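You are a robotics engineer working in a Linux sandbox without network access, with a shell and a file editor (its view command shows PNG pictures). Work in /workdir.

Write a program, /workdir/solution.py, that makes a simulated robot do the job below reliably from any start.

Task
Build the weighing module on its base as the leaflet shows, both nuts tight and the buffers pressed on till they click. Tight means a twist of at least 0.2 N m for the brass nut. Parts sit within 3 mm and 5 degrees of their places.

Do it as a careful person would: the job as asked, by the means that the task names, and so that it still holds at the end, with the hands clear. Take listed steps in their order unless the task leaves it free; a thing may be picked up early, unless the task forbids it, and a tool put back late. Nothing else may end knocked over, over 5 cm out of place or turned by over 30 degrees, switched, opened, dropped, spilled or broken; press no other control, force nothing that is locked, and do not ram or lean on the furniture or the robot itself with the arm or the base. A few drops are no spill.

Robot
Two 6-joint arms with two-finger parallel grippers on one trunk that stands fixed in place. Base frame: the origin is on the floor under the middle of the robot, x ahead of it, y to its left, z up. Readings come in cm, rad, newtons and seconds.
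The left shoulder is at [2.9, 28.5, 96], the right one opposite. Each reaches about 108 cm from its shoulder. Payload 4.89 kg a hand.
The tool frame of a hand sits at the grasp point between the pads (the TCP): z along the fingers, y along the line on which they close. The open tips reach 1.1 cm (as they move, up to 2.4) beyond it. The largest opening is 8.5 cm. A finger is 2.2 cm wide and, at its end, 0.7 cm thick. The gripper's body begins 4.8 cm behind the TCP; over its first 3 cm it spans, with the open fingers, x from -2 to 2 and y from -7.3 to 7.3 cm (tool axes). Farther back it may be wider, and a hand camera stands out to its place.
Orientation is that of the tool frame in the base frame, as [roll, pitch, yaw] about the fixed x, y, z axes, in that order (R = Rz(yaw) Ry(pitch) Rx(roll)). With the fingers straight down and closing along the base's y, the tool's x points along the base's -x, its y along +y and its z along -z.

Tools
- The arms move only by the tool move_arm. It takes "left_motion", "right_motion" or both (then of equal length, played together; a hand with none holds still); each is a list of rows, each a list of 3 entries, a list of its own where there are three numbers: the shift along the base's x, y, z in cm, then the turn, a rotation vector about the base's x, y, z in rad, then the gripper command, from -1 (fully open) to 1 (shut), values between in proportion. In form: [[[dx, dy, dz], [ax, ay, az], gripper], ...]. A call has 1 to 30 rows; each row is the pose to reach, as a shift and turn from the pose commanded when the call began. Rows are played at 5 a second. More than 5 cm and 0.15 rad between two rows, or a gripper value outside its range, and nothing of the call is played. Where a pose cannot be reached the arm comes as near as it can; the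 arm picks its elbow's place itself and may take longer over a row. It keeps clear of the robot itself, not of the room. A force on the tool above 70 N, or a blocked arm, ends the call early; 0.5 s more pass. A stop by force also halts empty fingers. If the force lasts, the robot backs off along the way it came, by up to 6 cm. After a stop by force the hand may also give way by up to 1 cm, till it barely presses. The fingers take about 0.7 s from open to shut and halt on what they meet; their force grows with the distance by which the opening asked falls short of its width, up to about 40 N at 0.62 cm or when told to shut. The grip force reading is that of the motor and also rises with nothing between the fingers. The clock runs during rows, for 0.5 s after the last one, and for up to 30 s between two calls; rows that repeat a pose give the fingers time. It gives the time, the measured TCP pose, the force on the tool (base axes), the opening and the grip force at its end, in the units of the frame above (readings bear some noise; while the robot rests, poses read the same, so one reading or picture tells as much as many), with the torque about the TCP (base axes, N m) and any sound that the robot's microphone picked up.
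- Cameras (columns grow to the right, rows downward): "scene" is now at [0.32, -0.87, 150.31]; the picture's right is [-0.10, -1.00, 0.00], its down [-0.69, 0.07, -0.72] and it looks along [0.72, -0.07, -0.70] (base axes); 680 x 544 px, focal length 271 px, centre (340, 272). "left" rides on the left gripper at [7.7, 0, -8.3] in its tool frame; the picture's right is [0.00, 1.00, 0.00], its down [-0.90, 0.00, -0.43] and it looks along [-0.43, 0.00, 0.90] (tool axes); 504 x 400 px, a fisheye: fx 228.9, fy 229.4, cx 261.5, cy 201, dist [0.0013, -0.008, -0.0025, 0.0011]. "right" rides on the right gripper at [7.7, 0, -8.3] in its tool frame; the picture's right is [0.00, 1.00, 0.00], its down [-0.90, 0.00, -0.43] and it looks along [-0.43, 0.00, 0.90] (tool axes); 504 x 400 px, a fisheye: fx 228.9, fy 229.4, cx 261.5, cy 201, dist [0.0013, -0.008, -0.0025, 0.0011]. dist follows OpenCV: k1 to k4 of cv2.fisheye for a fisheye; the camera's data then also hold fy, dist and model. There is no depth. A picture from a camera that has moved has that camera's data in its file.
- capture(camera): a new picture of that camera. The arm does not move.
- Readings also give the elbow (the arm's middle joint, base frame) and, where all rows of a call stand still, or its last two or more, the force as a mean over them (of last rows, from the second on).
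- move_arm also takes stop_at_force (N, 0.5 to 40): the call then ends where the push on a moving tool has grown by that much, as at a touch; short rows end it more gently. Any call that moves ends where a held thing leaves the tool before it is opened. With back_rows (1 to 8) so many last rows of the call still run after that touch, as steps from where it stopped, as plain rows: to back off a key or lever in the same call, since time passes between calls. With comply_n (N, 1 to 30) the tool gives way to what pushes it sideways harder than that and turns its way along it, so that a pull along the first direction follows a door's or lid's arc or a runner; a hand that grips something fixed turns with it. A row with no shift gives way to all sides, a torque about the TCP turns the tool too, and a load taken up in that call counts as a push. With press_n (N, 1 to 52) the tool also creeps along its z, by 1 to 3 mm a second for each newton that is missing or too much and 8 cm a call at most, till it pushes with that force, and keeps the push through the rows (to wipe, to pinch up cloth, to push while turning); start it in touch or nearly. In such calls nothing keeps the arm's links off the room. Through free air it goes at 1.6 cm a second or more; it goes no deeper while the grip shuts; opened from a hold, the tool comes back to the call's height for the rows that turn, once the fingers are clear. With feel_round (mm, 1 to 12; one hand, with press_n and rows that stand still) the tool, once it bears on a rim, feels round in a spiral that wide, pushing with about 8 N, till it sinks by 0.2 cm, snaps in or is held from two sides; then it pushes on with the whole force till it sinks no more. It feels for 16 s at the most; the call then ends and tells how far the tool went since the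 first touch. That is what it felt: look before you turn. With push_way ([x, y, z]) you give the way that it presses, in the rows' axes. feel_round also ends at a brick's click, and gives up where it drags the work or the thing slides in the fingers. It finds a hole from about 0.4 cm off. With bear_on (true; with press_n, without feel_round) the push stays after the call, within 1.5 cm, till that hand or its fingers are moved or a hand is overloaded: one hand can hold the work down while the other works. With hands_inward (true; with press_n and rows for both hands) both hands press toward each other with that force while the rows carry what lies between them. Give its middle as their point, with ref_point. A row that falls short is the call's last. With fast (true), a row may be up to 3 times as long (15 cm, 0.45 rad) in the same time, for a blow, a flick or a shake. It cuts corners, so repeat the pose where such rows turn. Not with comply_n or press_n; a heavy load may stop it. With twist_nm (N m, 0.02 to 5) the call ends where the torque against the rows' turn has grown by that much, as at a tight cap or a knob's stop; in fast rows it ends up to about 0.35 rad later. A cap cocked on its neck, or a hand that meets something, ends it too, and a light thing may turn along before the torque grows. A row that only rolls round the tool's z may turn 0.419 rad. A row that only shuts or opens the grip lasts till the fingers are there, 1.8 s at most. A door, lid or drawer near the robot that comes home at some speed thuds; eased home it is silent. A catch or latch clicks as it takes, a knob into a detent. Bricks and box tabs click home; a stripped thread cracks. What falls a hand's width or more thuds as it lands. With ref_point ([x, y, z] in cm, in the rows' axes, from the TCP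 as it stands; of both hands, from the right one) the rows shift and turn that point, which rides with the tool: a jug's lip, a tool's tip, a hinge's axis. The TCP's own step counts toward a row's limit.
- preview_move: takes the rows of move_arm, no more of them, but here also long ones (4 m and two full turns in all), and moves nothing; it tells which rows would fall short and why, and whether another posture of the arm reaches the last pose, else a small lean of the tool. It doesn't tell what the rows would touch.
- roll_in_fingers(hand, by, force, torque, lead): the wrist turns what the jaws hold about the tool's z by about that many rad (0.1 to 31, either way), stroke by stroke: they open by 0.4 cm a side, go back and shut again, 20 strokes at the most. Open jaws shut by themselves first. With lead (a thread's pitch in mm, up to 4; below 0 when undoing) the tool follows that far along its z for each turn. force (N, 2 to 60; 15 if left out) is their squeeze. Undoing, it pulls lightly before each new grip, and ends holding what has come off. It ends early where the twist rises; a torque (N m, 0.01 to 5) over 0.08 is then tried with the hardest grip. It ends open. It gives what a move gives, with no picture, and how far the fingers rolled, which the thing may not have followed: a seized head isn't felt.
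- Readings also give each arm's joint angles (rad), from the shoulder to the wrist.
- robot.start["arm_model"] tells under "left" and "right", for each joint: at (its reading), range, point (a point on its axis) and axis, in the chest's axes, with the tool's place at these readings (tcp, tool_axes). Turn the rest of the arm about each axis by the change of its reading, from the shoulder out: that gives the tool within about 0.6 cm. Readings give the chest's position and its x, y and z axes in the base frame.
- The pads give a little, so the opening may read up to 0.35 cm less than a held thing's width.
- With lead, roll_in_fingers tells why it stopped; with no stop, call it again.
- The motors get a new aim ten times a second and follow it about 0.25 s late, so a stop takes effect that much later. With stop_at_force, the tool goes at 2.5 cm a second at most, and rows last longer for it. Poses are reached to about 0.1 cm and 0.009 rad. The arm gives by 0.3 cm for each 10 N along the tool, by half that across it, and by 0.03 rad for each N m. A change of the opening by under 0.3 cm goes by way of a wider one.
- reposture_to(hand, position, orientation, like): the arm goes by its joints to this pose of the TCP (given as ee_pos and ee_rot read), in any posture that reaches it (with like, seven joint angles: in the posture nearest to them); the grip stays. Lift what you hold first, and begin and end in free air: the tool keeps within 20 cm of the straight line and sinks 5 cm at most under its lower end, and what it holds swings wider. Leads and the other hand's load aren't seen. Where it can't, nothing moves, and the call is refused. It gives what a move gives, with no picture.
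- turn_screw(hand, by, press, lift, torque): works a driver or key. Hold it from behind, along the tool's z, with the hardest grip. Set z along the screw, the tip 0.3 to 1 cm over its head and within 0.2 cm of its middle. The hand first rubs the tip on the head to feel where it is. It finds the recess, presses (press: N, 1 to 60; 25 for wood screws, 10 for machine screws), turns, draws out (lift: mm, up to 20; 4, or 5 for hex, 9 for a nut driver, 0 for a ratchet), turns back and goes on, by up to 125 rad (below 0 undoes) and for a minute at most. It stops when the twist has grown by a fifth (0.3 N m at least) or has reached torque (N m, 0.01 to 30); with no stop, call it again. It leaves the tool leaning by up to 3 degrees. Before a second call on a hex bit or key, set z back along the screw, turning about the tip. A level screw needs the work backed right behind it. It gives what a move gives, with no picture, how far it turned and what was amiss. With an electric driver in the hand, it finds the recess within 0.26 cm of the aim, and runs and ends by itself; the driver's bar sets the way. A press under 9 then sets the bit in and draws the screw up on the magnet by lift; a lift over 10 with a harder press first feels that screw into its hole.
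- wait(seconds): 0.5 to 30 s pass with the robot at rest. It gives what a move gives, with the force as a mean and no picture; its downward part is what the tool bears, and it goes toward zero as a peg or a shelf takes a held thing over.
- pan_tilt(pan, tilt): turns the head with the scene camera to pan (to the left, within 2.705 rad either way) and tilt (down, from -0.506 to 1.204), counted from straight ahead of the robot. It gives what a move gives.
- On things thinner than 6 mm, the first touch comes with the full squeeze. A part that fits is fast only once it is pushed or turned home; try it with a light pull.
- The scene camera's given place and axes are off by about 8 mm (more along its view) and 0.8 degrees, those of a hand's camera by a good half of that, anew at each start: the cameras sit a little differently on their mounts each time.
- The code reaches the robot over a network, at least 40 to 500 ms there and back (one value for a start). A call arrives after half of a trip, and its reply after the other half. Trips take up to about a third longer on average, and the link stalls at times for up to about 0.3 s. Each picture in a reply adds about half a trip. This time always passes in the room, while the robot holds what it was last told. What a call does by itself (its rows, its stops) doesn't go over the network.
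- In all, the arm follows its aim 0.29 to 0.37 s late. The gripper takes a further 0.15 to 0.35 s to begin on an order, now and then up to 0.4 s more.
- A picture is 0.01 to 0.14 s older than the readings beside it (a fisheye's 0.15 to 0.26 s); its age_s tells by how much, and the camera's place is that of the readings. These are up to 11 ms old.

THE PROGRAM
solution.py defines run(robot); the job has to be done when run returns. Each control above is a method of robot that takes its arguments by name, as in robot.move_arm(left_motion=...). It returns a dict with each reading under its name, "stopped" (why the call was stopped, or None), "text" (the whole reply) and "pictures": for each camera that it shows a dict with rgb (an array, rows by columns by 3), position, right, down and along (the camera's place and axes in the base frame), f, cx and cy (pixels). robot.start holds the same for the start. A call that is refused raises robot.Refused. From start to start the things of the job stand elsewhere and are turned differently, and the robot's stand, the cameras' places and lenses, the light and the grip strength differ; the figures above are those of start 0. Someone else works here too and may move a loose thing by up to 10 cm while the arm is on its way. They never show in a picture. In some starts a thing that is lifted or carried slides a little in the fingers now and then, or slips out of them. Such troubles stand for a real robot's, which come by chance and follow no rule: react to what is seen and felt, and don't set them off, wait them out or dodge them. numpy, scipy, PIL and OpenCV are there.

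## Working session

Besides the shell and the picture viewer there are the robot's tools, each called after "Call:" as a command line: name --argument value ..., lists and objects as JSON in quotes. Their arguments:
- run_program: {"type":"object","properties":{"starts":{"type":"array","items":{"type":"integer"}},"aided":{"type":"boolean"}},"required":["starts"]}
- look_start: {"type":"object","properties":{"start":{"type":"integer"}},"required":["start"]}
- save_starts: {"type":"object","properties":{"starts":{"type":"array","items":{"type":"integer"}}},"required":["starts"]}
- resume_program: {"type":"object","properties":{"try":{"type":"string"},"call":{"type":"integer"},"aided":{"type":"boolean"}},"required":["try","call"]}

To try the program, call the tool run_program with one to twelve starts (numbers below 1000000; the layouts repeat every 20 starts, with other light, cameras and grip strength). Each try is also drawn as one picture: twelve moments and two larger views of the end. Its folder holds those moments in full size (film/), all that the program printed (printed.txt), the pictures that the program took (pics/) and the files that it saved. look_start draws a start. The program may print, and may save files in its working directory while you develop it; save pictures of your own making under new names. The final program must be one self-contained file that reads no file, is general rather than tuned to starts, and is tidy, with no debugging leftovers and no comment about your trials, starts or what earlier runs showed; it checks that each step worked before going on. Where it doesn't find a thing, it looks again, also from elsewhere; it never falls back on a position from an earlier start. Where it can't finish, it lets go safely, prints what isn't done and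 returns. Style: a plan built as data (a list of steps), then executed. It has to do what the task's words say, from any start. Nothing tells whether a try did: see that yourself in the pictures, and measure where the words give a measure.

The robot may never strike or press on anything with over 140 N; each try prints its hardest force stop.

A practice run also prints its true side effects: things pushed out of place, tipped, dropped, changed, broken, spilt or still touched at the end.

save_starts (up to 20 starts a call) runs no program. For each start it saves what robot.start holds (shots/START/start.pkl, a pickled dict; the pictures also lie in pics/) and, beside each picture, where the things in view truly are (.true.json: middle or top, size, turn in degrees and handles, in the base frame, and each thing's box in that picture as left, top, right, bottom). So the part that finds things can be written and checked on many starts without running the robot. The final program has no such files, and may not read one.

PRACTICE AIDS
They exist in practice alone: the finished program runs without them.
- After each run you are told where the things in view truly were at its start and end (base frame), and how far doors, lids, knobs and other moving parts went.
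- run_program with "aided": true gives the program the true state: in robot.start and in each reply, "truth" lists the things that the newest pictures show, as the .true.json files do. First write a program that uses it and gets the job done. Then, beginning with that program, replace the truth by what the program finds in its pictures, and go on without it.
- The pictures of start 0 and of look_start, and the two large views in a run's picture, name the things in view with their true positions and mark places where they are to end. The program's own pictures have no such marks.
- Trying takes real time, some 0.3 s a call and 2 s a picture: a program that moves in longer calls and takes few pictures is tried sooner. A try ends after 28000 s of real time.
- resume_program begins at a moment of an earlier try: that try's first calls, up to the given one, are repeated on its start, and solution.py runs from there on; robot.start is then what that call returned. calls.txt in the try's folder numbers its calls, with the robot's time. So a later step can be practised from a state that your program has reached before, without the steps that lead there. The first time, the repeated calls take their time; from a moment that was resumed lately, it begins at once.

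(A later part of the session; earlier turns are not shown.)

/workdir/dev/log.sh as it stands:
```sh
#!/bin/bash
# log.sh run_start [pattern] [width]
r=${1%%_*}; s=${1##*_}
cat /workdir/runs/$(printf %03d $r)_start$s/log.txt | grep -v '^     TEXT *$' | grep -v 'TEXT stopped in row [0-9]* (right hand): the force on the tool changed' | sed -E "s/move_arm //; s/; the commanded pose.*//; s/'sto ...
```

Call:
run_program --starts '[39,40,41,42,43,44,45,46,47,48,49,52]' --aided true

```text
start 39: the program ran to its end; ended at 1526 s after 487 calls; force stops 0; side effects: none; picture: runs/021_start39/film.png
truly, at the start (base frame, cm): spacer block middle [68.3, 2.8, 74.5], turned -104.0 degrees; load cell middle [72.8, 16.9, 76.5], turned -72.0 degrees; spacer block middle [70.1, -14.0, 74.5], turned 49.0 degrees; pan carrier middle [91.2, 12.2, 74.9], turned -6.0 degrees; weighing pan middle [92.9, -39.4, 75.0], turned -64.0 degrees; brass nut middle [97.0, -7.2, 74.8], turned 130.0 degrees; brass nut middle [76.6, -28.4, 74.8], turned -141.0 degrees; pan buffer middle [81.4, -29.0, 75.5], turned 14.0 degrees; pan buffer middle [65.0, -12.3, 75.5], turned -1.0 degrees; pan buffer middle [78.6, -42.1, 75.5], turned 106.0 degrees; pan buffer middle [72.4, -41.8, 75.5], turned 66.0 degrees; white plug middle [70.1, -65.0, 74.7], turned -90.0 degrees; yellow plug middle [66.2, -70.0, 74.7], turned -90.0 degrees; green plug middle [77.9, -65.0, 74.7], turned -90.0 degrees; red plug middle [74.0, -70.0, 74.7], turned -90.0 degrees; blue plug middle [81.8, -70.0, 74.7], turned -90.0 degrees
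truly, at the end (base frame, cm): spacer block middle [85.1, -4.9, 75.9], turned -90.0 degrees; load cell middle [85.2, -9.0, 78.9], turned -90.0 degrees; spacer block middle [85.2, -13.2, 79.1], turned 90.0 degrees; pan carrier middle [85.2, -14.2, 80.5], turned 90.0 degrees; weighing pan middle [85.3, -14.2, 83.7], turned 90.0 degrees; brass nut middle [85.2, -14.2, 81.4], turned -23.0 degrees; brass nut middle [85.2, -3.8, 79.4], turned -23.0 degrees; pan buffer middle [89.7, -9.2, 82.1], turned 32.0 degrees; pan buffer middle [80.7, -9.2, 82.1], turned 167.0 degrees; pan buffer middle [80.7, -19.2, 82.1], turned 123.0 degrees; white plug middle [70.1, -65.0, 74.7], turned -90.0 degrees; yellow plug middle [66.2, -70.0, 74.7], turned -90.0 degrees; green plug middle [77.9, -65.0, 74.7], turned -90.0 degrees; red plug middle [74.0, -70.0, 74.7], turned -90.0 degrees
drops {'upper spacer': 1, 'carrier': 1, 'buffer 4': 1}
!! Trouble in line_up at call 127: forced drop
upper spacer: forced drop
!! Trouble in travel at call 189: the hand was stopped on its way: stopped in row 8 (left hand): the held thing left the tool; the commanded pose is now the measured one
carrier: the hand was stopped on its way: stopped in row 8 (left hand): the held thing left the tool; the commanded pose is now the measured one
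!! Trouble in line_up at call 215: forced drop
carrier: forced drop
!! Trouble in pick at call 252: the pan carrier did not come up with the hand
carrier: the pan carrier did not come up with the hand
!! Trouble in line_up at call 406: forced drop
buffer 4: forced drop
Not done: []
calls 487 pictures 137 cpu 114 real 2554

start 40: the program ran to its end; ended at 1398 s after 498 calls; force stops 0; side effects: none; picture: runs/021_start40/film.png
truly, at the start (base frame, cm): spacer block middle [85.7, 14.9, 74.5], turned 116.0 degrees; load cell middle [74.1, 14.0, 76.5], turned -130.0 degrees; spacer block middle [73.4, -0.4, 74.5], turned -56.0 degrees; pan carrier middle [99.1, 19.9, 74.9], turned 83.0 degrees; weighing pan middle [80.3, -41.2, 75.0], turned -178.0 degrees; brass nut middle [74.5, -30.4, 74.8], turned -87.0 degrees; brass nut middle [69.9, -18.9, 74.8], turned -58.0 degrees; pan buffer middle [94.8, 5.8, 75.5], turned 69.0 degrees; pan buffer middle [75.8, -7.6, 75.5], turned -76.0 degrees; pan buffer middle [67.9, -10.2, 75.5], turned -147.0 degrees; pan buffer middle [65.1, -32.4, 75.5], turned 86.0 degrees; module base middle [85.2, -11.0, 76.7], turned -90.0 degrees; white plug middle [70.1, -65.1, 74.7], turned -90.0 degrees
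truly, at the end (base frame, cm): spacer block middle [85.1, -13.2, 79.1], turned 90.0 degrees; load cell middle [85.1, -9.1, 78.9], turned -91.0 degrees; spacer block middle [85.1, -5.0, 75.9], turned 90.0 degrees; pan carrier middle [85.1, -14.3, 80.5], turned -90.0 degrees; weighing pan middle [85.0, -14.3, 83.7], turned -90.0 degrees; brass nut middle [85.1, -14.3, 81.4], turned 100.0 degrees; brass nut middle [85.2, -3.9, 79.4], turned 55.0 degrees; pan buffer middle [80.6, -9.3, 82.1], turned -172.0 degrees; pan buffer middle [89.6, -19.3, 82.1], turned -87.0 degrees; pan buffer middle [80.6, -19.3, 82.1], turned -165.0 degrees; pan buffer middle [89.6, -9.3, 82.1], turned 103.0 degrees; white plug middle [70.1, -65.1, 74.7], turned -90.0 degrees; yellow plug middle [66.2, -70.1, 74.7], turned -90.0 degrees; green plug middle [77.9, -65.1, 74.7], turned -90.0 degrees; red plug middle [74.0, -70.1, 74.7], turned -90.0 degrees
drops {'upper spacer': 1, 'carrier': 1, 'buffer 4': 1}
!! Trouble in line_up at call 132: forced drop
upper spacer: forced drop
!! Trouble in line_up at call 207: forced drop
carrier: forced drop
!! Trouble in line_up at call 303: the pan buffer has slid in the fingers
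buffer 1: the pan buffer has slid in the fingers
!! Trouble in line_up at call 402: forced drop
buffer 4: forced drop
Not done: []
calls 498 pictures 141 cpu 91 real 2278

start 41: the program ran to its end; ended at 1308 s after 465 calls; force stops 0; side effects: none; picture: runs/021_start41/film.png
truly, at the start (base frame, cm): spacer block middle [95.3, -20.9, 74.5], turned 96.0 degrees; load cell middle [69.7, 12.6, 76.5], turned 124.0 degrees; spacer block middle [71.0, -14.3, 74.5], turned -115.0 degrees; pan carrier middle [87.5, 16.0, 74.9], turned 10.0 degrees; weighing pan middle [88.2, -32.5, 75.0], turned -87.0 degrees; brass nut middle [67.5, -2.8, 74.8], turned -97.0 degrees; brass nut middle [98.7, -34.4, 74.8], turned -67.0 degrees; pan buffer middle [65.2, -40.4, 75.5], turned 164.0 degrees; pan buffer middle [78.1, -24.5, 75.5], turned 97.0 degrees; pan buffer middle [86.6, -47.4, 75.5], turned -54.0 degrees; pan buffer middle [68.6, -34.7, 75.5], turned 43.0 degrees; white plug middle [70.1, -65.0, 74.7], turned -90.0 degrees; yellow plug middle [66.2, -70.0, 74.7], turned -90.0 degrees; green plug middle [77.9, -65.0, 74.7], turned -90.0 degrees; red plug middle [74.0, -70.0, 74.7], turned -90.0 degrees
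truly, at the end (base frame, cm): spacer block middle [85.2, -13.0, 79.1], turned 90.0 degrees; load cell middle [85.2, -8.9, 78.9], turned -90.0 degrees; spacer block middle [85.2, -4.8, 75.9], turned -90.0 degrees; pan carrier middle [85.2, -14.2, 80.5], turned 90.0 degrees; weighing pan middle [85.3, -14.1, 83.7], turned 90.0 degrees; brass nut middle [85.2, -3.8, 79.4], turned 1.0 degrees; brass nut middle [85.2, -14.1, 81.4], turned 68.0 degrees; pan buffer middle [80.7, -9.2, 82.1], turned -175.0 degrees; white plug middle [70.1, -65.0, 74.7], turned -90.0 degrees; yellow plug middle [66.2, -70.0, 74.7], turned -90.0 degrees; green plug middle [77.9, -65.0, 74.7], turned -90.0 degrees; red plug middle [74.0, -70.0, 74.7], turned -90.0 degrees
drops {'carrier': 1, 'buffer 3': 1, 'pan': 1}
!! Trouble in line_up at call 168: forced drop
carrier: forced drop
!! Trouble in line_up at call 320: forced drop
buffer 3: forced drop
!! Trouble in line_up at call 416: forced drop
pan: forced drop
Not done: []
calls 465 pictures 126 cpu 105 real 2244

start 42: the program ran to its end; ended at 1467 s after 490 calls; force stops 0; side effects: none; picture: runs/021_start42/film.png
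truly, at the start (base frame, cm): spacer block middle [71.2, -8.7, 74.5], turned -132.0 degrees; load cell middle [68.8, 10.7, 76.5], turned -86.0 degrees; spacer block middle [65.4, -1.3, 74.5], turned 11.0 degrees; pan carrier middle [88.1, 12.6, 74.9], turned -26.0 degrees; weighing pan middle [91.5, -35.7, 75.0], turned 18.0 degrees; brass nut middle [96.6, -14.0, 74.8], turned 143.0 degrees; brass nut middle [82.2, -50.2, 74.8], turned -138.0 degrees; pan buffer middle [79.0, -38.8, 75.5], turned -77.0 degrees; pan buffer middle [71.5, -20.6, 75.5], turned -108.0 degrees; pan buffer middle [67.7, -30.8, 75.5], turned -79.0 degrees; pan buffer middle [72.4, -25.7, 75.5], turned -32.0 degrees; white plug middle [70.1, -65.0, 74.7], turned -90.0 degrees; yellow plug middle [66.2, -70.0, 74.7], turned -90.0 degrees; green plug middle [77.9, -65.0, 74.7], turned -90.0 degrees; red plug middle [74.0, -70.0, 74.7], turned -90.0 degrees; module base middle [85.2, -11.0, 76.7], turned -90.0 degrees
truly, at the end (base frame, cm): spacer block middle [85.2, -4.8, 75.9], turned -90.0 degrees; load cell middle [85.2, -9.0, 78.9], turned -90.0 degrees; spacer block middle [85.1, -13.1, 79.1], turned 90.0 degrees; pan carrier middle [85.2, -14.2, 80.5], turned 90.0 degrees; weighing pan middle [85.2, -14.1, 83.7], turned 90.0 degrees; brass nut middle [85.2, -14.2, 81.4], turned -108.0 degrees; brass nut middle [85.2, -3.8, 79.4], turned -5.0 degrees; pan buffer middle [89.6, -19.2, 82.1], turned -72.0 degrees; pan buffer middle [80.7, -9.2, 82.1], turned -45.0 degrees; pan buffer middle [80.6, -19.2, 82.1], turned -32.0 degrees; white plug middle [70.1, -65.0, 74.7], turned -90.0 degrees; yellow plug middle [66.2, -70.0, 74.7], turned -90.0 degrees; green plug middle [77.9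, -65.0, 74.7], turned -90.0 degrees; red plug middle [74.0, -70.0, 74.7], turned -90.0 degrees
drops {'load cell': 1, 'buffer 1': 1, 'pan': 1}
!! Trouble in line_up at call 77: forced drop
load cell: forced drop
!! Trouble in line_up at call 293: forced drop
buffer 1: forced drop
!! Trouble in line_up at call 441: forced drop
pan: forced drop
Not done: []
calls 490 pictures 134 cpu 145 real 2428

start 43: the program ran to its end; ended at 1382 s after 486 calls; force stops 0; side effects: none; picture: runs/021_start43/film.png
truly, at the start (base frame, cm): spacer block middle [92.4, 13.4, 74.5], turned 103.0 degrees; load cell middle [69.7, 11.7, 76.5], turned 120.0 degrees; spacer block middle [68.6, -1.2, 74.5], turned -139.0 degrees; pan carrier middle [82.8, 4.0, 74.9], turned 98.0 degrees; weighing pan middle [82.8, -43.6, 75.0], turned 167.0 degrees; brass nut middle [96.2, -18.2, 74.8], turned 13.0 degrees; brass nut middle [67.9, -19.1, 74.8], turned 50.0 degrees; pan buffer middle [99.6, -10.1, 75.5], turned -158.0 degrees; pan buffer middle [74.4, -9.4, 75.5], turned -61.0 degrees; pan buffer middle [94.9, -42.7, 75.5], turned 149.0 degrees; pan buffer middle [68.4, -40.9, 75.5], turned -12.0 degrees; module base middle [85.2, -16.0, 76.7], turned -90.0 degrees; white plug middle [70.1, -70.0, 74.7], turned -90.0 degrees; green plug middle [77.9, -70.0, 74.7], turned -90.0 degrees; yellow plug middle [66.2, -75.0, 74.7], turned -90.0 degrees
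truly, at the end (base frame, cm): load cell middle [85.1, -14.0, 78.9], turned -90.0 degrees; spacer block middle [85.3, -9.8, 75.9], turned -90.0 degrees; pan carrier middle [85.2, -19.1, 80.5], turned 89.0 degrees; weighing pan middle [85.2, -19.2, 83.7], turned -91.0 degrees; brass nut middle [85.1, -19.2, 81.4], turned 108.0 degrees; brass nut middle [85.2, -8.8, 79.4], turned 161.0 degrees; pan buffer middle [80.7, -14.1, 82.1], turned -78.0 degrees; pan buffer middle [89.6, -24.2, 82.1], turned -79.0 degrees; pan buffer middle [89.7, -14.2, 82.1], turned -177.0 degrees; pan buffer middle [80.6, -24.1, 82.1], turned 5.0 degrees; white plug middle [70.1, -70.0, 74.7], turned -90.0 degrees; yellow plug middle [66.2, -75.0, 74.7], turned -90.0 degrees; green plug middle [77.9, -70.0, 74.7], turned -90.0 degrees; red plug middle [74.0, -75.0, 74.7], turned -90.0 degrees
drops {'upper spacer': 1, 'carrier': 1, 'buffer 4': 1}
!! Trouble in line_up at call 146: forced drop
upper spacer: forced drop
!! Trouble in line_up at call 211: forced drop
carrier: forced drop
!! Trouble in line_up at call 403: forced drop
buffer 4: forced drop
Not done: []
calls 486 pictures 130 cpu 86 real 2328

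start 44: the program ran to its end; ended at 1248 s after 451 calls; force stops 0; side effects: none; picture: runs/021_start44/film.png
truly, at the start (base frame, cm): spacer block middle [67.3, -0.6, 74.5], turned 124.0 degrees; load cell middle [76.0, 8.7, 76.5], turned 114.0 degrees; spacer block middle [92.7, 5.4, 74.5], turned 176.0 degrees; pan carrier middle [94.2, 18.6, 74.9], turned -162.0 degrees; weighing pan middle [91.0, -33.3, 75.0], turned -72.0 degrees; brass nut middle [92.6, -53.8, 74.8], turned 173.0 degrees; brass nut middle [72.2, -46.3, 74.8], turned 139.0 degrees; pan buffer middle [74.4, -23.8, 75.5], turned -19.0 degrees; pan buffer middle [76.0, -33.5, 75.5], turned -82.0 degrees; pan buffer middle [69.8, -10.8, 75.5], turned 90.0 degrees; pan buffer middle [73.3, -5.2, 75.5], turned 174.0 degrees; white plug middle [70.1, -65.0, 74.7], turned -90.0 degrees; green plug middle [77.9, -65.0, 74.7], turned -90.0 degrees; yellow plug middle [66.2, -70.0, 74.7], turned -90.0 degrees; red plug middle [74.0, -70.0, 74.7], turned -90.0 degrees; blue plug middle [81.8, -70.0, 74.7], turned -90.0 degrees
truly, at the end (base frame, cm): spacer block middle [85.2, -4.8, 75.9], turned -90.0 degrees; load cell middle [85.2, -9.0, 78.9], turned -90.0 degrees; spacer block middle [85.2, -13.1, 79.1], turned -90.0 degrees; pan carrier middle [85.2, -14.2, 80.5], turned -90.0 degrees; weighing pan middle [85.2, -14.2, 83.7], turned 90.0 degrees; brass nut middle [85.2, -3.8, 79.4], turned -87.0 degrees; pan buffer middle [80.7, -19.2, 82.1], turned -18.0 degrees; pan buffer middle [80.7, -9.2, 82.1], turned 89.0 degrees; pan buffer middle [89.7, -19.2, 82.1], turned 157.0 degrees; white plug middle [70.1, -65.0, 74.7], turned -90.0 degrees; yellow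 plug middle [66.2, -70.0, 74.7], turned -90.0 degrees; green plug middle [77.9, -65.0, 74.7], turned -90.0 degrees; red plug middle [74.0, -70.0, 74.7], turned -90.0 degrees
drops {'upper spacer': 1, 'carrier': 1, 'buffer 4': 1}
!! Trouble in line_up at call 146: forced drop
upper spacer: forced drop
!! Trouble in line_up at call 227: forced drop
carrier: forced drop
!! Trouble in line_up at call 380: forced drop
buffer 4: forced drop
Not done: []
calls 451 pictures 122 cpu 83 real 2225

start 45: the program ran to its end; ended at 2841 s after 851 calls; force stops 0; side effects: none; picture: runs/021_start45/film.png
truly, at the start (base frame, cm): spacer block middle [97.5, -7.2, 74.5], turned 129.0 degrees; load cell middle [69.4, 2.1, 76.5], turned 132.0 degrees; spacer block middle [74.5, 13.1, 74.5], turned 64.0 degrees; pan carrier middle [91.2, 11.9, 74.9], turned 27.0 degrees; weighing pan middle [92.9, -36.1, 75.0], turned -22.0 degrees; brass nut middle [71.0, -22.0, 74.8], turned -12.0 degrees; brass nut middle [77.3, -44.7, 74.8], turned 29.0 degrees; pan buffer middle [76.9, -34.8, 75.5], turned -24.0 degrees; pan buffer middle [72.3, -37.7, 75.5], turned -132.0 degrees; pan buffer middle [64.3, -37.2, 75.5], turned -148.0 degrees; white plug middle [70.1, -65.0, 74.7], turned -90.0 degrees; yellow plug middle [66.2, -70.0, 74.7], turned -90.0 degrees; red plug middle [74.0, -70.0, 74.7], turned -90.0 degrees; green plug middle [77.9, -65.0, 74.7], turned -90.0 degrees
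truly, at the end (base frame, cm): spacer block middle [84.4, -12.6, 79.1], turned 90.0 degrees; load cell middle [84.4, -8.5, 78.9], turned -91.0 degrees; spacer block middle [84.4, -4.5, 75.9], turned 89.0 degrees; pan carrier middle [84.3, -13.7, 80.5], turned 90.0 degrees; weighing pan middle [92.9, -36.1, 75.0], turned -22.0 degrees; brass nut middle [84.4, -3.4, 79.4], turned 60.0 degrees; brass nut middle [84.3, -13.7, 81.4], turned 164.0 degrees; pan buffer middle [95.2, -23.5, 75.5], turned 141.0 degrees; pan buffer middle [80.4, -18.3, 76.3], turned -73.0 degrees; pan buffer middle [79.8, -18.8, 82.1], turned -101.0 degrees; pan buffer middle [88.8, -18.7, 82.1], turned -148.0 degrees; module base middle [84.4, -10.6, 76.7], turned -90.0 degrees; leaflet middle [113.1, -11.0, 87.3], turned -90.0 degrees
drops {'carrier': 1, 'buffer 3': 1, 'pan': 1}
!! Trouble in line_up at call 183: forced drop
carrier: forced drop
!! Trouble in line_up at call 376: forced drop
buffer 3: forced drop
!! Trouble in fetch at call 592: the pan buffer could not be fetched
buffer 3: the pan buffer could not be fetched
!! Trouble in fetch at call 804: the pan buffer could not be fetched
buffer 3: the pan buffer could not be fetched
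Traceback (most recent call last):
  File "solution.py", line 898, in work_fingers
    self.play([self.aim] * 2)
    ~~~~~~~~~^^^^^^^^^^^^^^^^
  File "solution.py", line 863, in play
    self.reply = self.robot.move_arm(**{f"{self.name}_motion": rows}, **options)
                 ~~~~~~~~~~~~~~~~~~~^^^^^^^^^^^^^^^^^^^^^^^^^^^^^^^^^^^^^^^^^^^^
  File "solution.py", line 2059, in g
    if s.n > 850: raise RuntimeError('call budget')
                  ^^^^^^^^^^^^^^^^^^^^^^^^^^^^^^^^^
RuntimeError: call budget

During handling of the above exception, another exception occurred:

Traceback (most recent call last):
  File "solution.py", line 878, in move
    arrived = self.play(poses + poses[-1:] * 2, **options)
  File "solution.py", line 863, in play
    self.reply = self.robot.move_arm(**{f"{self.name}_motion": rows}, **options)
                 ~~~~~~~~~~~~~~~~~~~^^^^^^^^^^^^^^^^^^^^^^^^^^^^^^^^^^^^^^^^^^^^
  File "solution.py", line 2059, in g
    if s.n > 850: raise RuntimeError('call budget')
                  ^^^^^^^^^^^^^^^^^^^^^^^^^^^^^^^^^
RuntimeError: call budget

calls 851 pictures 236 cpu 477 real 4646

start 46: the program ran to its end; ended at 3028 s after 827 calls; force stops 0; side effects: none; picture: runs/021_start46/film.png
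truly, at the start (base frame, cm): spacer block middle [71.6, 15.2, 74.5], turned -84.0 degrees; load cell middle [73.8, -16.0, 76.5], turned 100.0 degrees; spacer block middle [71.8, 0.0, 74.5], turned -9.0 degrees; pan carrier middle [88.7, 4.4, 74.9], turned 124.0 degrees; weighing pan middle [96.3, -48.6, 75.0], turned -146.0 degrees; brass nut middle [78.0, -49.6, 74.8], turned -52.0 degrees; brass nut middle [74.4, -27.9, 74.8], turned 136.0 degrees; pan buffer middle [69.3, -27.5, 75.5], turned 76.0 degrees; pan buffer middle [77.6, -41.2, 75.5], turned 84.0 degrees; pan buffer middle [65.9, -39.7, 75.5], turned -61.0 degrees; module base middle [85.2, -16.0, 76.7], turned -90.0 degrees; white plug middle [70.1, -70.0, 74.7], turned -90.0 degrees; green plug middle [77.9, -70.0, 74.7], turned -90.0 degrees
truly, at the end (base frame, cm): spacer block middle [85.2, -9.8, 75.9], turned -92.0 degrees; load cell middle [85.2, -13.9, 78.9], turned -90.0 degrees; spacer block middle [85.3, -18.0, 79.1], turned 89.0 degrees; pan carrier middle [85.2, -19.2, 80.5], turned -90.0 degrees; weighing pan middle [85.3, -19.1, 83.7], turned 90.0 degrees; brass nut middle [85.2, -8.8, 79.4], turned 82.0 degrees; brass nut middle [85.3, -19.1, 81.4], turned -126.0 degrees; pan buffer middle [80.7, -14.2, 82.1], turned 54.0 degrees; white plug middle [70.1, -70.0, 74.7], turned -90.0 degrees; yellow plug middle [66.2, -75.0, 74.7], turned -90.0 degrees; green plug middle [77.9, -70.0, 74.7], turned -90.0 degrees; red plug middle [74.0, -75.0, 74.7], turned -90.0 degrees
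drops {'load cell': 1, 'buffer 1': 1, 'pan': 1}
!! Trouble in travel at call 49: the hand was stopped on its way: stopped in row 11 (right hand): the held thing left the tool; the commanded pose is now the measured one
lower spacer: the hand was stopped on its way: stopped in row 11 (right hand): the held thing left the tool; the commanded pose is now the measured one
!! Trouble in travel at call 99: the hand was stopped on its way: stopped in row 1 (right hand): the held thing left the tool; the commanded pose is now the measured one
load cell: the hand was stopped on its way: stopped in row 1 (right hand): the held thing left the tool; the commanded pose is now the measured one
!! Trouble in line_up at call 124: forced drop
load cell: forced drop
!! Trouble in line_up at call 325: forced drop
buffer 1: forced drop
!! Trouble in line_up at call 459: forced drop
pan: forced drop
!! Trouble in fetch at call 657: the weighing pan could not be fetched
pan: the weighing pan could not be fetched
!! Trouble in travel at call 792: the hand was stopped on its way: stopped in row 1 (right hand): the held thing left the tool; the commanded pose is now the measured one
pan: the hand was stopped on its way: stopped in row 1 (right hand): the held thing left the tool; the commanded pose is now the measured one
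Not done: []
calls 827 pictures 235 cpu 1041 real 5207

start 47: the program ran to its end; ended at 2067 s after 619 calls; force stops 0; side effects: none; picture: runs/021_start47/film.png
truly, at the start (base frame, cm): spacer block middle [70.0, -30.5, 74.5], turned 149.0 degrees; load cell middle [74.5, 6.7, 76.5], turned 94.0 degrees; spacer block middle [68.7, -12.4, 74.5], turned 1.0 degrees; pan carrier middle [91.2, 9.5, 74.9], turned -82.0 degrees; weighing pan middle [86.8, -41.1, 75.0], turned 95.0 degrees; brass nut middle [96.1, -8.0, 74.8], turned 147.0 degrees; brass nut middle [66.7, -41.1, 74.8], turned 168.0 degrees; pan buffer middle [68.0, -25.2, 75.5], turned -111.0 degrees; pan buffer middle [69.2, -17.3, 75.5], turned -173.0 degrees; pan buffer middle [90.2, -24.4, 75.5], turned 154.0 degrees; pan buffer middle [77.2, -43.3, 75.5], turned -11.0 degrees; white plug middle [70.1, -65.0, 74.7], turned -90.0 degrees; yellow plug middle [66.2, -70.0, 74.7], turned -90.0 degrees; green plug middle [77.9, -65.0, 74.7], turned -90.0 degrees; red plug middle [74.0, -70.0, 74.7], turned -90.0 degrees; blue plug middle [81.8, -70.0, 74.7], turned -90.0 degrees
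truly, at the end (base frame, cm): spacer block middle [85.3, -4.9, 75.9], turned -90.0 degrees; load cell middle [85.3, -8.9, 78.9], turned -90.0 degrees; spacer block middle [85.3, -13.0, 79.1], turned -91.0 degrees; pan carrier middle [85.2, -14.2, 80.5], turned 90.0 degrees; weighing pan middle [85.2, -14.3, 83.7], turned 90.0 degrees; brass nut middle [85.2, -14.1, 81.4], turned -95.0 degrees; brass nut middle [85.2, -3.8, 79.4], turned -48.0 degrees; pan buffer middle [80.7, -9.2, 82.1], turned -174.0 degrees; pan buffer middle [89.7, -19.1, 82.1], turned 81.0 degrees; pan buffer middle [80.7, -19.2, 82.1], turned 10.0 degrees; white plug middle [70.1, -65.0, 74.7], turned -90.0 degrees; yellow plug middle [66.2, -70.0, 74.7], turned -90.0 degrees; green plug middle [77.9, -65.0, 74.7], turned -90.0 degrees; red plug middle [74.0, -70.0, 74.7], turned -90.0 degrees
drops {'carrier': 1, 'buffer 3': 1, 'pan': 1}
!! Trouble in slip at call 83: the load cell did not go onto its pins
load cell: the load cell did not go onto its pins
!! Trouble in line_up at call 197: forced drop
carrier: forced drop
!! Trouble in line_up at call 352: forced drop
buffer 3: forced drop
!! Trouble in line_up at call 565: forced drop
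pan: forced drop
Not done: []
calls 619 pictures 163 cpu 171 real 3325

start 48: the program ran to its end; ended at 1579 s after 489 calls; force stops 0; side effects: none; picture: runs/021_start48/film.png
truly, at the start (base frame, cm): spacer block middle [68.5, 9.3, 74.5], turned -163.0 degrees; load cell middle [69.0, -19.0, 76.5], turned -23.0 degrees; spacer block middle [73.8, -6.4, 74.5], turned 124.0 degrees; pan carrier middle [85.4, 9.7, 74.9], turned 161.0 degrees; weighing pan middle [90.5, -38.9, 75.0], turned -153.0 degrees; brass nut middle [74.5, -46.7, 74.8], turned -155.0 degrees; brass nut middle [65.5, -37.7, 74.8], turned 44.0 degrees; pan buffer middle [93.7, -0.9, 75.5], turned 170.0 degrees; pan buffer middle [86.3, -54.6, 75.5], turned 116.0 degrees; pan buffer middle [99.3, -13.8, 75.5], turned 174.0 degrees; pan buffer middle [70.5, -30.4, 75.5], turned 52.0 degrees; white plug middle [70.1, -70.0, 74.7], turned -90.0 degrees
truly, at the end (base frame, cm): spacer block middle [85.2, -18.2, 79.1], turned 90.0 degrees; load cell middle [85.2, -14.1, 78.9], turned -90.0 degrees; spacer block middle [85.2, -10.0, 75.9], turned -91.0 degrees; pan carrier middle [85.2, -19.3, 80.5], turned -90.0 degrees; weighing pan middle [85.2, -19.3, 83.7], turned -90.0 degrees; brass nut middle [85.2, -8.8, 79.4], turned -25.0 degrees; pan buffer middle [89.8, -14.3, 82.1], turned 170.0 degrees; pan buffer middle [80.8, -14.3, 82.1], turned 65.0 degrees; pan buffer middle [80.7, -24.3, 82.1], turned 89.0 degrees; white plug middle [70.1, -70.0, 74.7], turned -90.0 degrees; yellow plug middle [66.2, -75.0, 74.7], turned -90.0 degrees; green plug middle [77.9, -70.0, 74.7], turned -90.0 degrees; red plug middle [74.0, -75.0, 74.7], turned -90.0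 degrees
drops {'lower spacer': 1, 'upper nut': 1, 'buffer 2': 1}
!! Trouble in line_up at call 52: forced drop
lower spacer: forced drop
!! Trouble in line_up at call 212: forced drop
upper nut: forced drop
!! Trouble in line_up at call 363: forced drop
buffer 2: forced drop
Not done: []
calls 489 pictures 136 cpu 92 real 2555

start 49: the program ran to its end; ended at 1378 s after 479 calls; force stops 0; side effects: none; picture: runs/021_start49/film.png
truly, at the start (base frame, cm): spacer block middle [72.4, -21.9, 74.5], turned 171.0 degrees; load cell middle [75.1, 12.1, 76.5], turned -105.0 degrees; spacer block middle [91.3, 20.1, 74.5], turned -44.0 degrees; pan carrier middle [90.7, 9.6, 74.9], turned -90.0 degrees; weighing pan middle [87.3, -32.6, 75.0], turned 178.0 degrees; brass nut middle [67.1, -38.0, 74.8], turned 84.0 degrees; brass nut middle [74.0, -9.9, 74.8], turned 81.0 degrees; pan buffer middle [82.4, -43.6, 75.5], turned -27.0 degrees; pan buffer middle [65.8, -27.5, 75.5], turned 142.0 degrees; pan buffer middle [72.5, -3.5, 75.5], turned -157.0 degrees; pan buffer middle [88.6, -45.3, 75.5], turned -83.0 degrees; white plug middle [70.1, -65.0, 74.7], turned -90.0 degrees; yellow plug middle [66.2, -70.0, 74.7], turned -90.0 degrees; green plug middle [77.9, -65.0, 74.7], turned -90.0 degrees
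truly, at the end (base frame, cm): spacer block middle [85.2, -4.9, 75.9], turned 90.0 degrees; load cell middle [85.2, -9.0, 78.9], turned -90.0 degrees; spacer block middle [85.3, -13.1, 79.1], turned 90.0 degrees; pan carrier middle [85.2, -14.2, 80.5], turned 91.0 degrees; weighing pan middle [85.3, -14.2, 83.7], turned -89.0 degrees; brass nut middle [85.2, -3.8, 79.4], turned -180.0 degrees; pan buffer middle [80.8, -19.2, 82.1], turned 143.0 degrees; pan buffer middle [89.7, -9.2, 82.1], turned 160.0 degrees; pan buffer middle [80.7, -9.2, 82.1], turned 57.0 degrees; white plug middle [70.1, -65.0, 74.7], turned -90.0 degrees; yellow plug middle [66.2, -70.0, 74.7], turned -90.0 degrees; green plug middle [77.9, -65.0, 74.7], turned -90.0 degrees; red plug middle [74.0, -70.0, 74.7], turned -90.0 degrees
drops {'lower spacer': 1, 'upper nut': 1, 'buffer 2': 1}
!! Trouble in line_up at call 53: forced drop
lower spacer: forced drop
!! Trouble in line_up at call 251: forced drop
upper nut: forced drop
!! Trouble in line_up at call 339: forced drop
buffer 2: forced drop
!! Trouble in line_up at call 392: the pan buffer has slid in the fingers
buffer 3: the pan buffer has slid in the fingers
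Not done: []
calls 479 pictures 133 cpu 83 real 2251

start 52: the program ran to its end; ended at 1672 s after 504 calls; force stops 0; side effects: none; picture: runs/021_start52/film.png
truly, at the start (base frame, cm): spacer block middle [75.9, -9.8, 74.5], turned 97.0 degrees; load cell middle [74.3, 18.1, 76.5], turned 142.0 degrees; spacer block middle [84.4, 11.5, 74.5], turned 2.0 degrees; pan carrier middle [98.1, 17.9, 74.9], turned 134.0 degrees; weighing pan middle [82.6, -45.4, 75.0], turned -44.0 degrees; brass nut middle [73.4, -29.4, 74.8], turned -118.0 degrees; brass nut middle [75.0, -20.8, 74.8], turned 103.0 degrees; pan buffer middle [89.7, -24.8, 75.5], turned -120.0 degrees; pan buffer middle [80.6, -18.1, 75.5], turned -31.0 degrees; pan buffer middle [80.2, -30.5, 75.5], turned -137.0 degrees; pan buffer middle [104.8, -26.0, 75.5], turned 56.0 degrees
truly, at the end (base frame, cm): spacer block middle [77.9, -12.0, 74.5], turned -180.0 degrees; load cell middle [89.8, -9.1, 78.9], turned -92.0 degrees; spacer block middle [90.0, -4.9, 75.9], turned 90.0 degrees; pan carrier middle [98.1, 17.9, 74.9], turned 134.0 degrees; weighing pan middle [82.6, -45.4, 75.0], turned -44.0 degrees; brass nut middle [73.4, -29.4, 74.8], turned -118.0 degrees; brass nut middle [90.0, -3.8, 79.4], turned -117.0 degrees; pan buffer middle [89.7, -24.8, 75.5], turned -120.0 degrees; pan buffer middle [80.6, -18.1, 75.5], turned -31.0 degrees; pan buffer middle [80.2, -30.5, 75.5], turned -137.0 degrees; white plug middle [75.1, -65.0, 74.7], turned -90.0 degrees; yellow plug middle [71.2, -70.0, 74.7], turned -90.0 degrees; red plug middle [79.0, -70.0, 74.7], turned -90.0 degrees
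drops {'lower spacer': 1, 'upper nut': 1, 'buffer 2': 1}
!! Trouble in line_up at call 53: forced drop
lower spacer: forced drop
!! Trouble in travel at call 75: the hand was stopped on its way: stopped in row 12 (right hand): the held thing left the tool; the commanded pose is now the measured one
lower spacer: the hand was stopped on its way: stopped in row 12 (right hand): the held thing left the tool; the commanded pose is now the measured one
!! Trouble in travel at call 98: the hand was stopped on its way: stopped in row 8 (right hand): the held thing left the tool; the commanded pose is now the measured one
lower spacer: the hand was stopped on its way: stopped in row 8 (right hand): the held thing left the tool; the commanded pose is now the measured one
!! Trouble in inspect at call 256: the spacer block does not sit right
upper spacer: the spacer block does not sit right
!! Trouble in inspect at call 296: the spacer block does not sit right
upper spacer: the spacer block does not sit right
!! Trouble in inspect at call 336: the spacer block does not sit right
upper spacer: the spacer block does not sit right
!! Trouble in travel at call 361: the hand was stopped on its way: stopped in row 7 (right hand): the held thing left the tool; the commanded pose is now the measured one
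upper spacer: the hand was stopped on its way: stopped in row 7 (right hand): the held thing left the tool; the commanded pose is now the measured one
!! Trouble in slip at call 391: the spacer block did not go onto its pins
upper spacer: the spacer block did not go onto its pins
!! Trouble in slip at call 417: the spacer block did not go onto its pins
upper spacer: the spacer block did not go onto its pins
!! Trouble in slip at call 443: the spacer block did not go onto its pins
upper spacer: the spacer block did not go onto its pins
!! Trouble in slip at call 469: the spacer block did not go onto its pins
upper spacer: the spacer block did not go onto its pins
!! Trouble in slip at call 495: the spacer block did not go onto its pins
upper spacer: the spacer block did not go onto its pins
Not done: ['upper spacer', 'carrier', 'upper nut', 'buffer 1', 'buffer 2', 'buffer 3', 'buffer 4', 'pan']
calls 504 pictures 122 cpu 68 real 3108
```

```bash
cd /workdir/dev; ./log.sh 21_52 'inspect |base moved|Trouble|fitted|lower gap|^==|TEXT fingers' 200 | grep -v line_up | sed -n '/== load cell/,$p' | head -50 | cut -c1-190
```

```text
== load cell (checkpoint 135)
  lower gap 1.88
  fitted, off home [-0.149 -0.072  0.071] [-0.005 -0.001 -0.001]
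  inspect load cell err (0.05,-0.02,0.24) yaw -0.2 tilt 1.3 score 0.79 in base frame (-1.95,-0.02,2.40) yaw -0.2 tilt 0.0 world (90.20,-9.02,76.41) yaw -90.7 tilt 0.0
== lower nut (checkpoint 158)
  lower gap 0.60
     TEXT fingers rolled: 5.411 | strokes: 9
     TEXT fingers rolled: 7.435 | strokes: 8
     TEXT fingers rolled: 2.007 | strokes: 5 | stopped: the arm has no room for the strokes
     TEXT fingers rolled: 7.854 | strokes: 8
     TEXT fingers rolled: 5.184 | strokes: 9
     TEXT fingers rolled: 7.278 | strokes: 8
     TEXT fingers rolled: 1.309 | strokes: 4 | stopped: the twist at the wrist rose to the torque asked for
  fitted, off home [-0.149 -0.062 -0.275] [ 0.014 -0.003 -0.993]
  inspect lower nut err (0.04,-0.12,0.19) yaw -0.0 tilt 0.0 score 0.92 in base frame (-7.16,-0.12,4.60) yaw -0.0 tilt 0.0 world (90.02,-3.80,78.61) yaw -90.2 tilt 0.0
== upper spacer (checkpoint 229)
  lower gap 2.94
  fitted, off home [-0.514  0.099  0.019] [-0.007 -0.004  0.001]
!! Trouble in inspect at call 256: the spacer block does not sit right
== upper spacer (checkpoint 256)
  lower gap 2.87
  fitted, off home [-0.32  -0.061  0.012] [-0.003  0.001 -0.005]
!! Trouble in inspect at call 296: the spacer block does not sit right
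== upper spacer (checkpoint 296)
  lower gap 2.92
  fitted, off home [-0.353  0.039  0.002] [-0.001 -0.001  0.   ]
!! Trouble in inspect at call 336: the spacer block does not sit right
== upper spacer (checkpoint 336)
!! Trouble in travel at call 361: the hand was stopped on its way: row 7: the held thing left the tool
== upper spacer (checkpoint 361)
  lower gap 2.92
!! Trouble in slip at call 391: the spacer block did not go onto its pins
== upper spacer (checkpoint 391)
  lower gap 2.90
!! Trouble in slip at call 417: the spacer block did not go onto its pins
== upper spacer (checkpoint 417)
  lower gap 2.93
!! Trouble in slip at call 443: the spacer block did not go onto its pins
== upper spacer (checkpoint 443)
  lower gap 2.90
!! Trouble in slip at call 469: the spacer block did not go onto its pins
== upper spacer (checkpoint 469)
  lower gap 2.94
!! Trouble in slip at call 495: the spacer block did not go onto its pins
```

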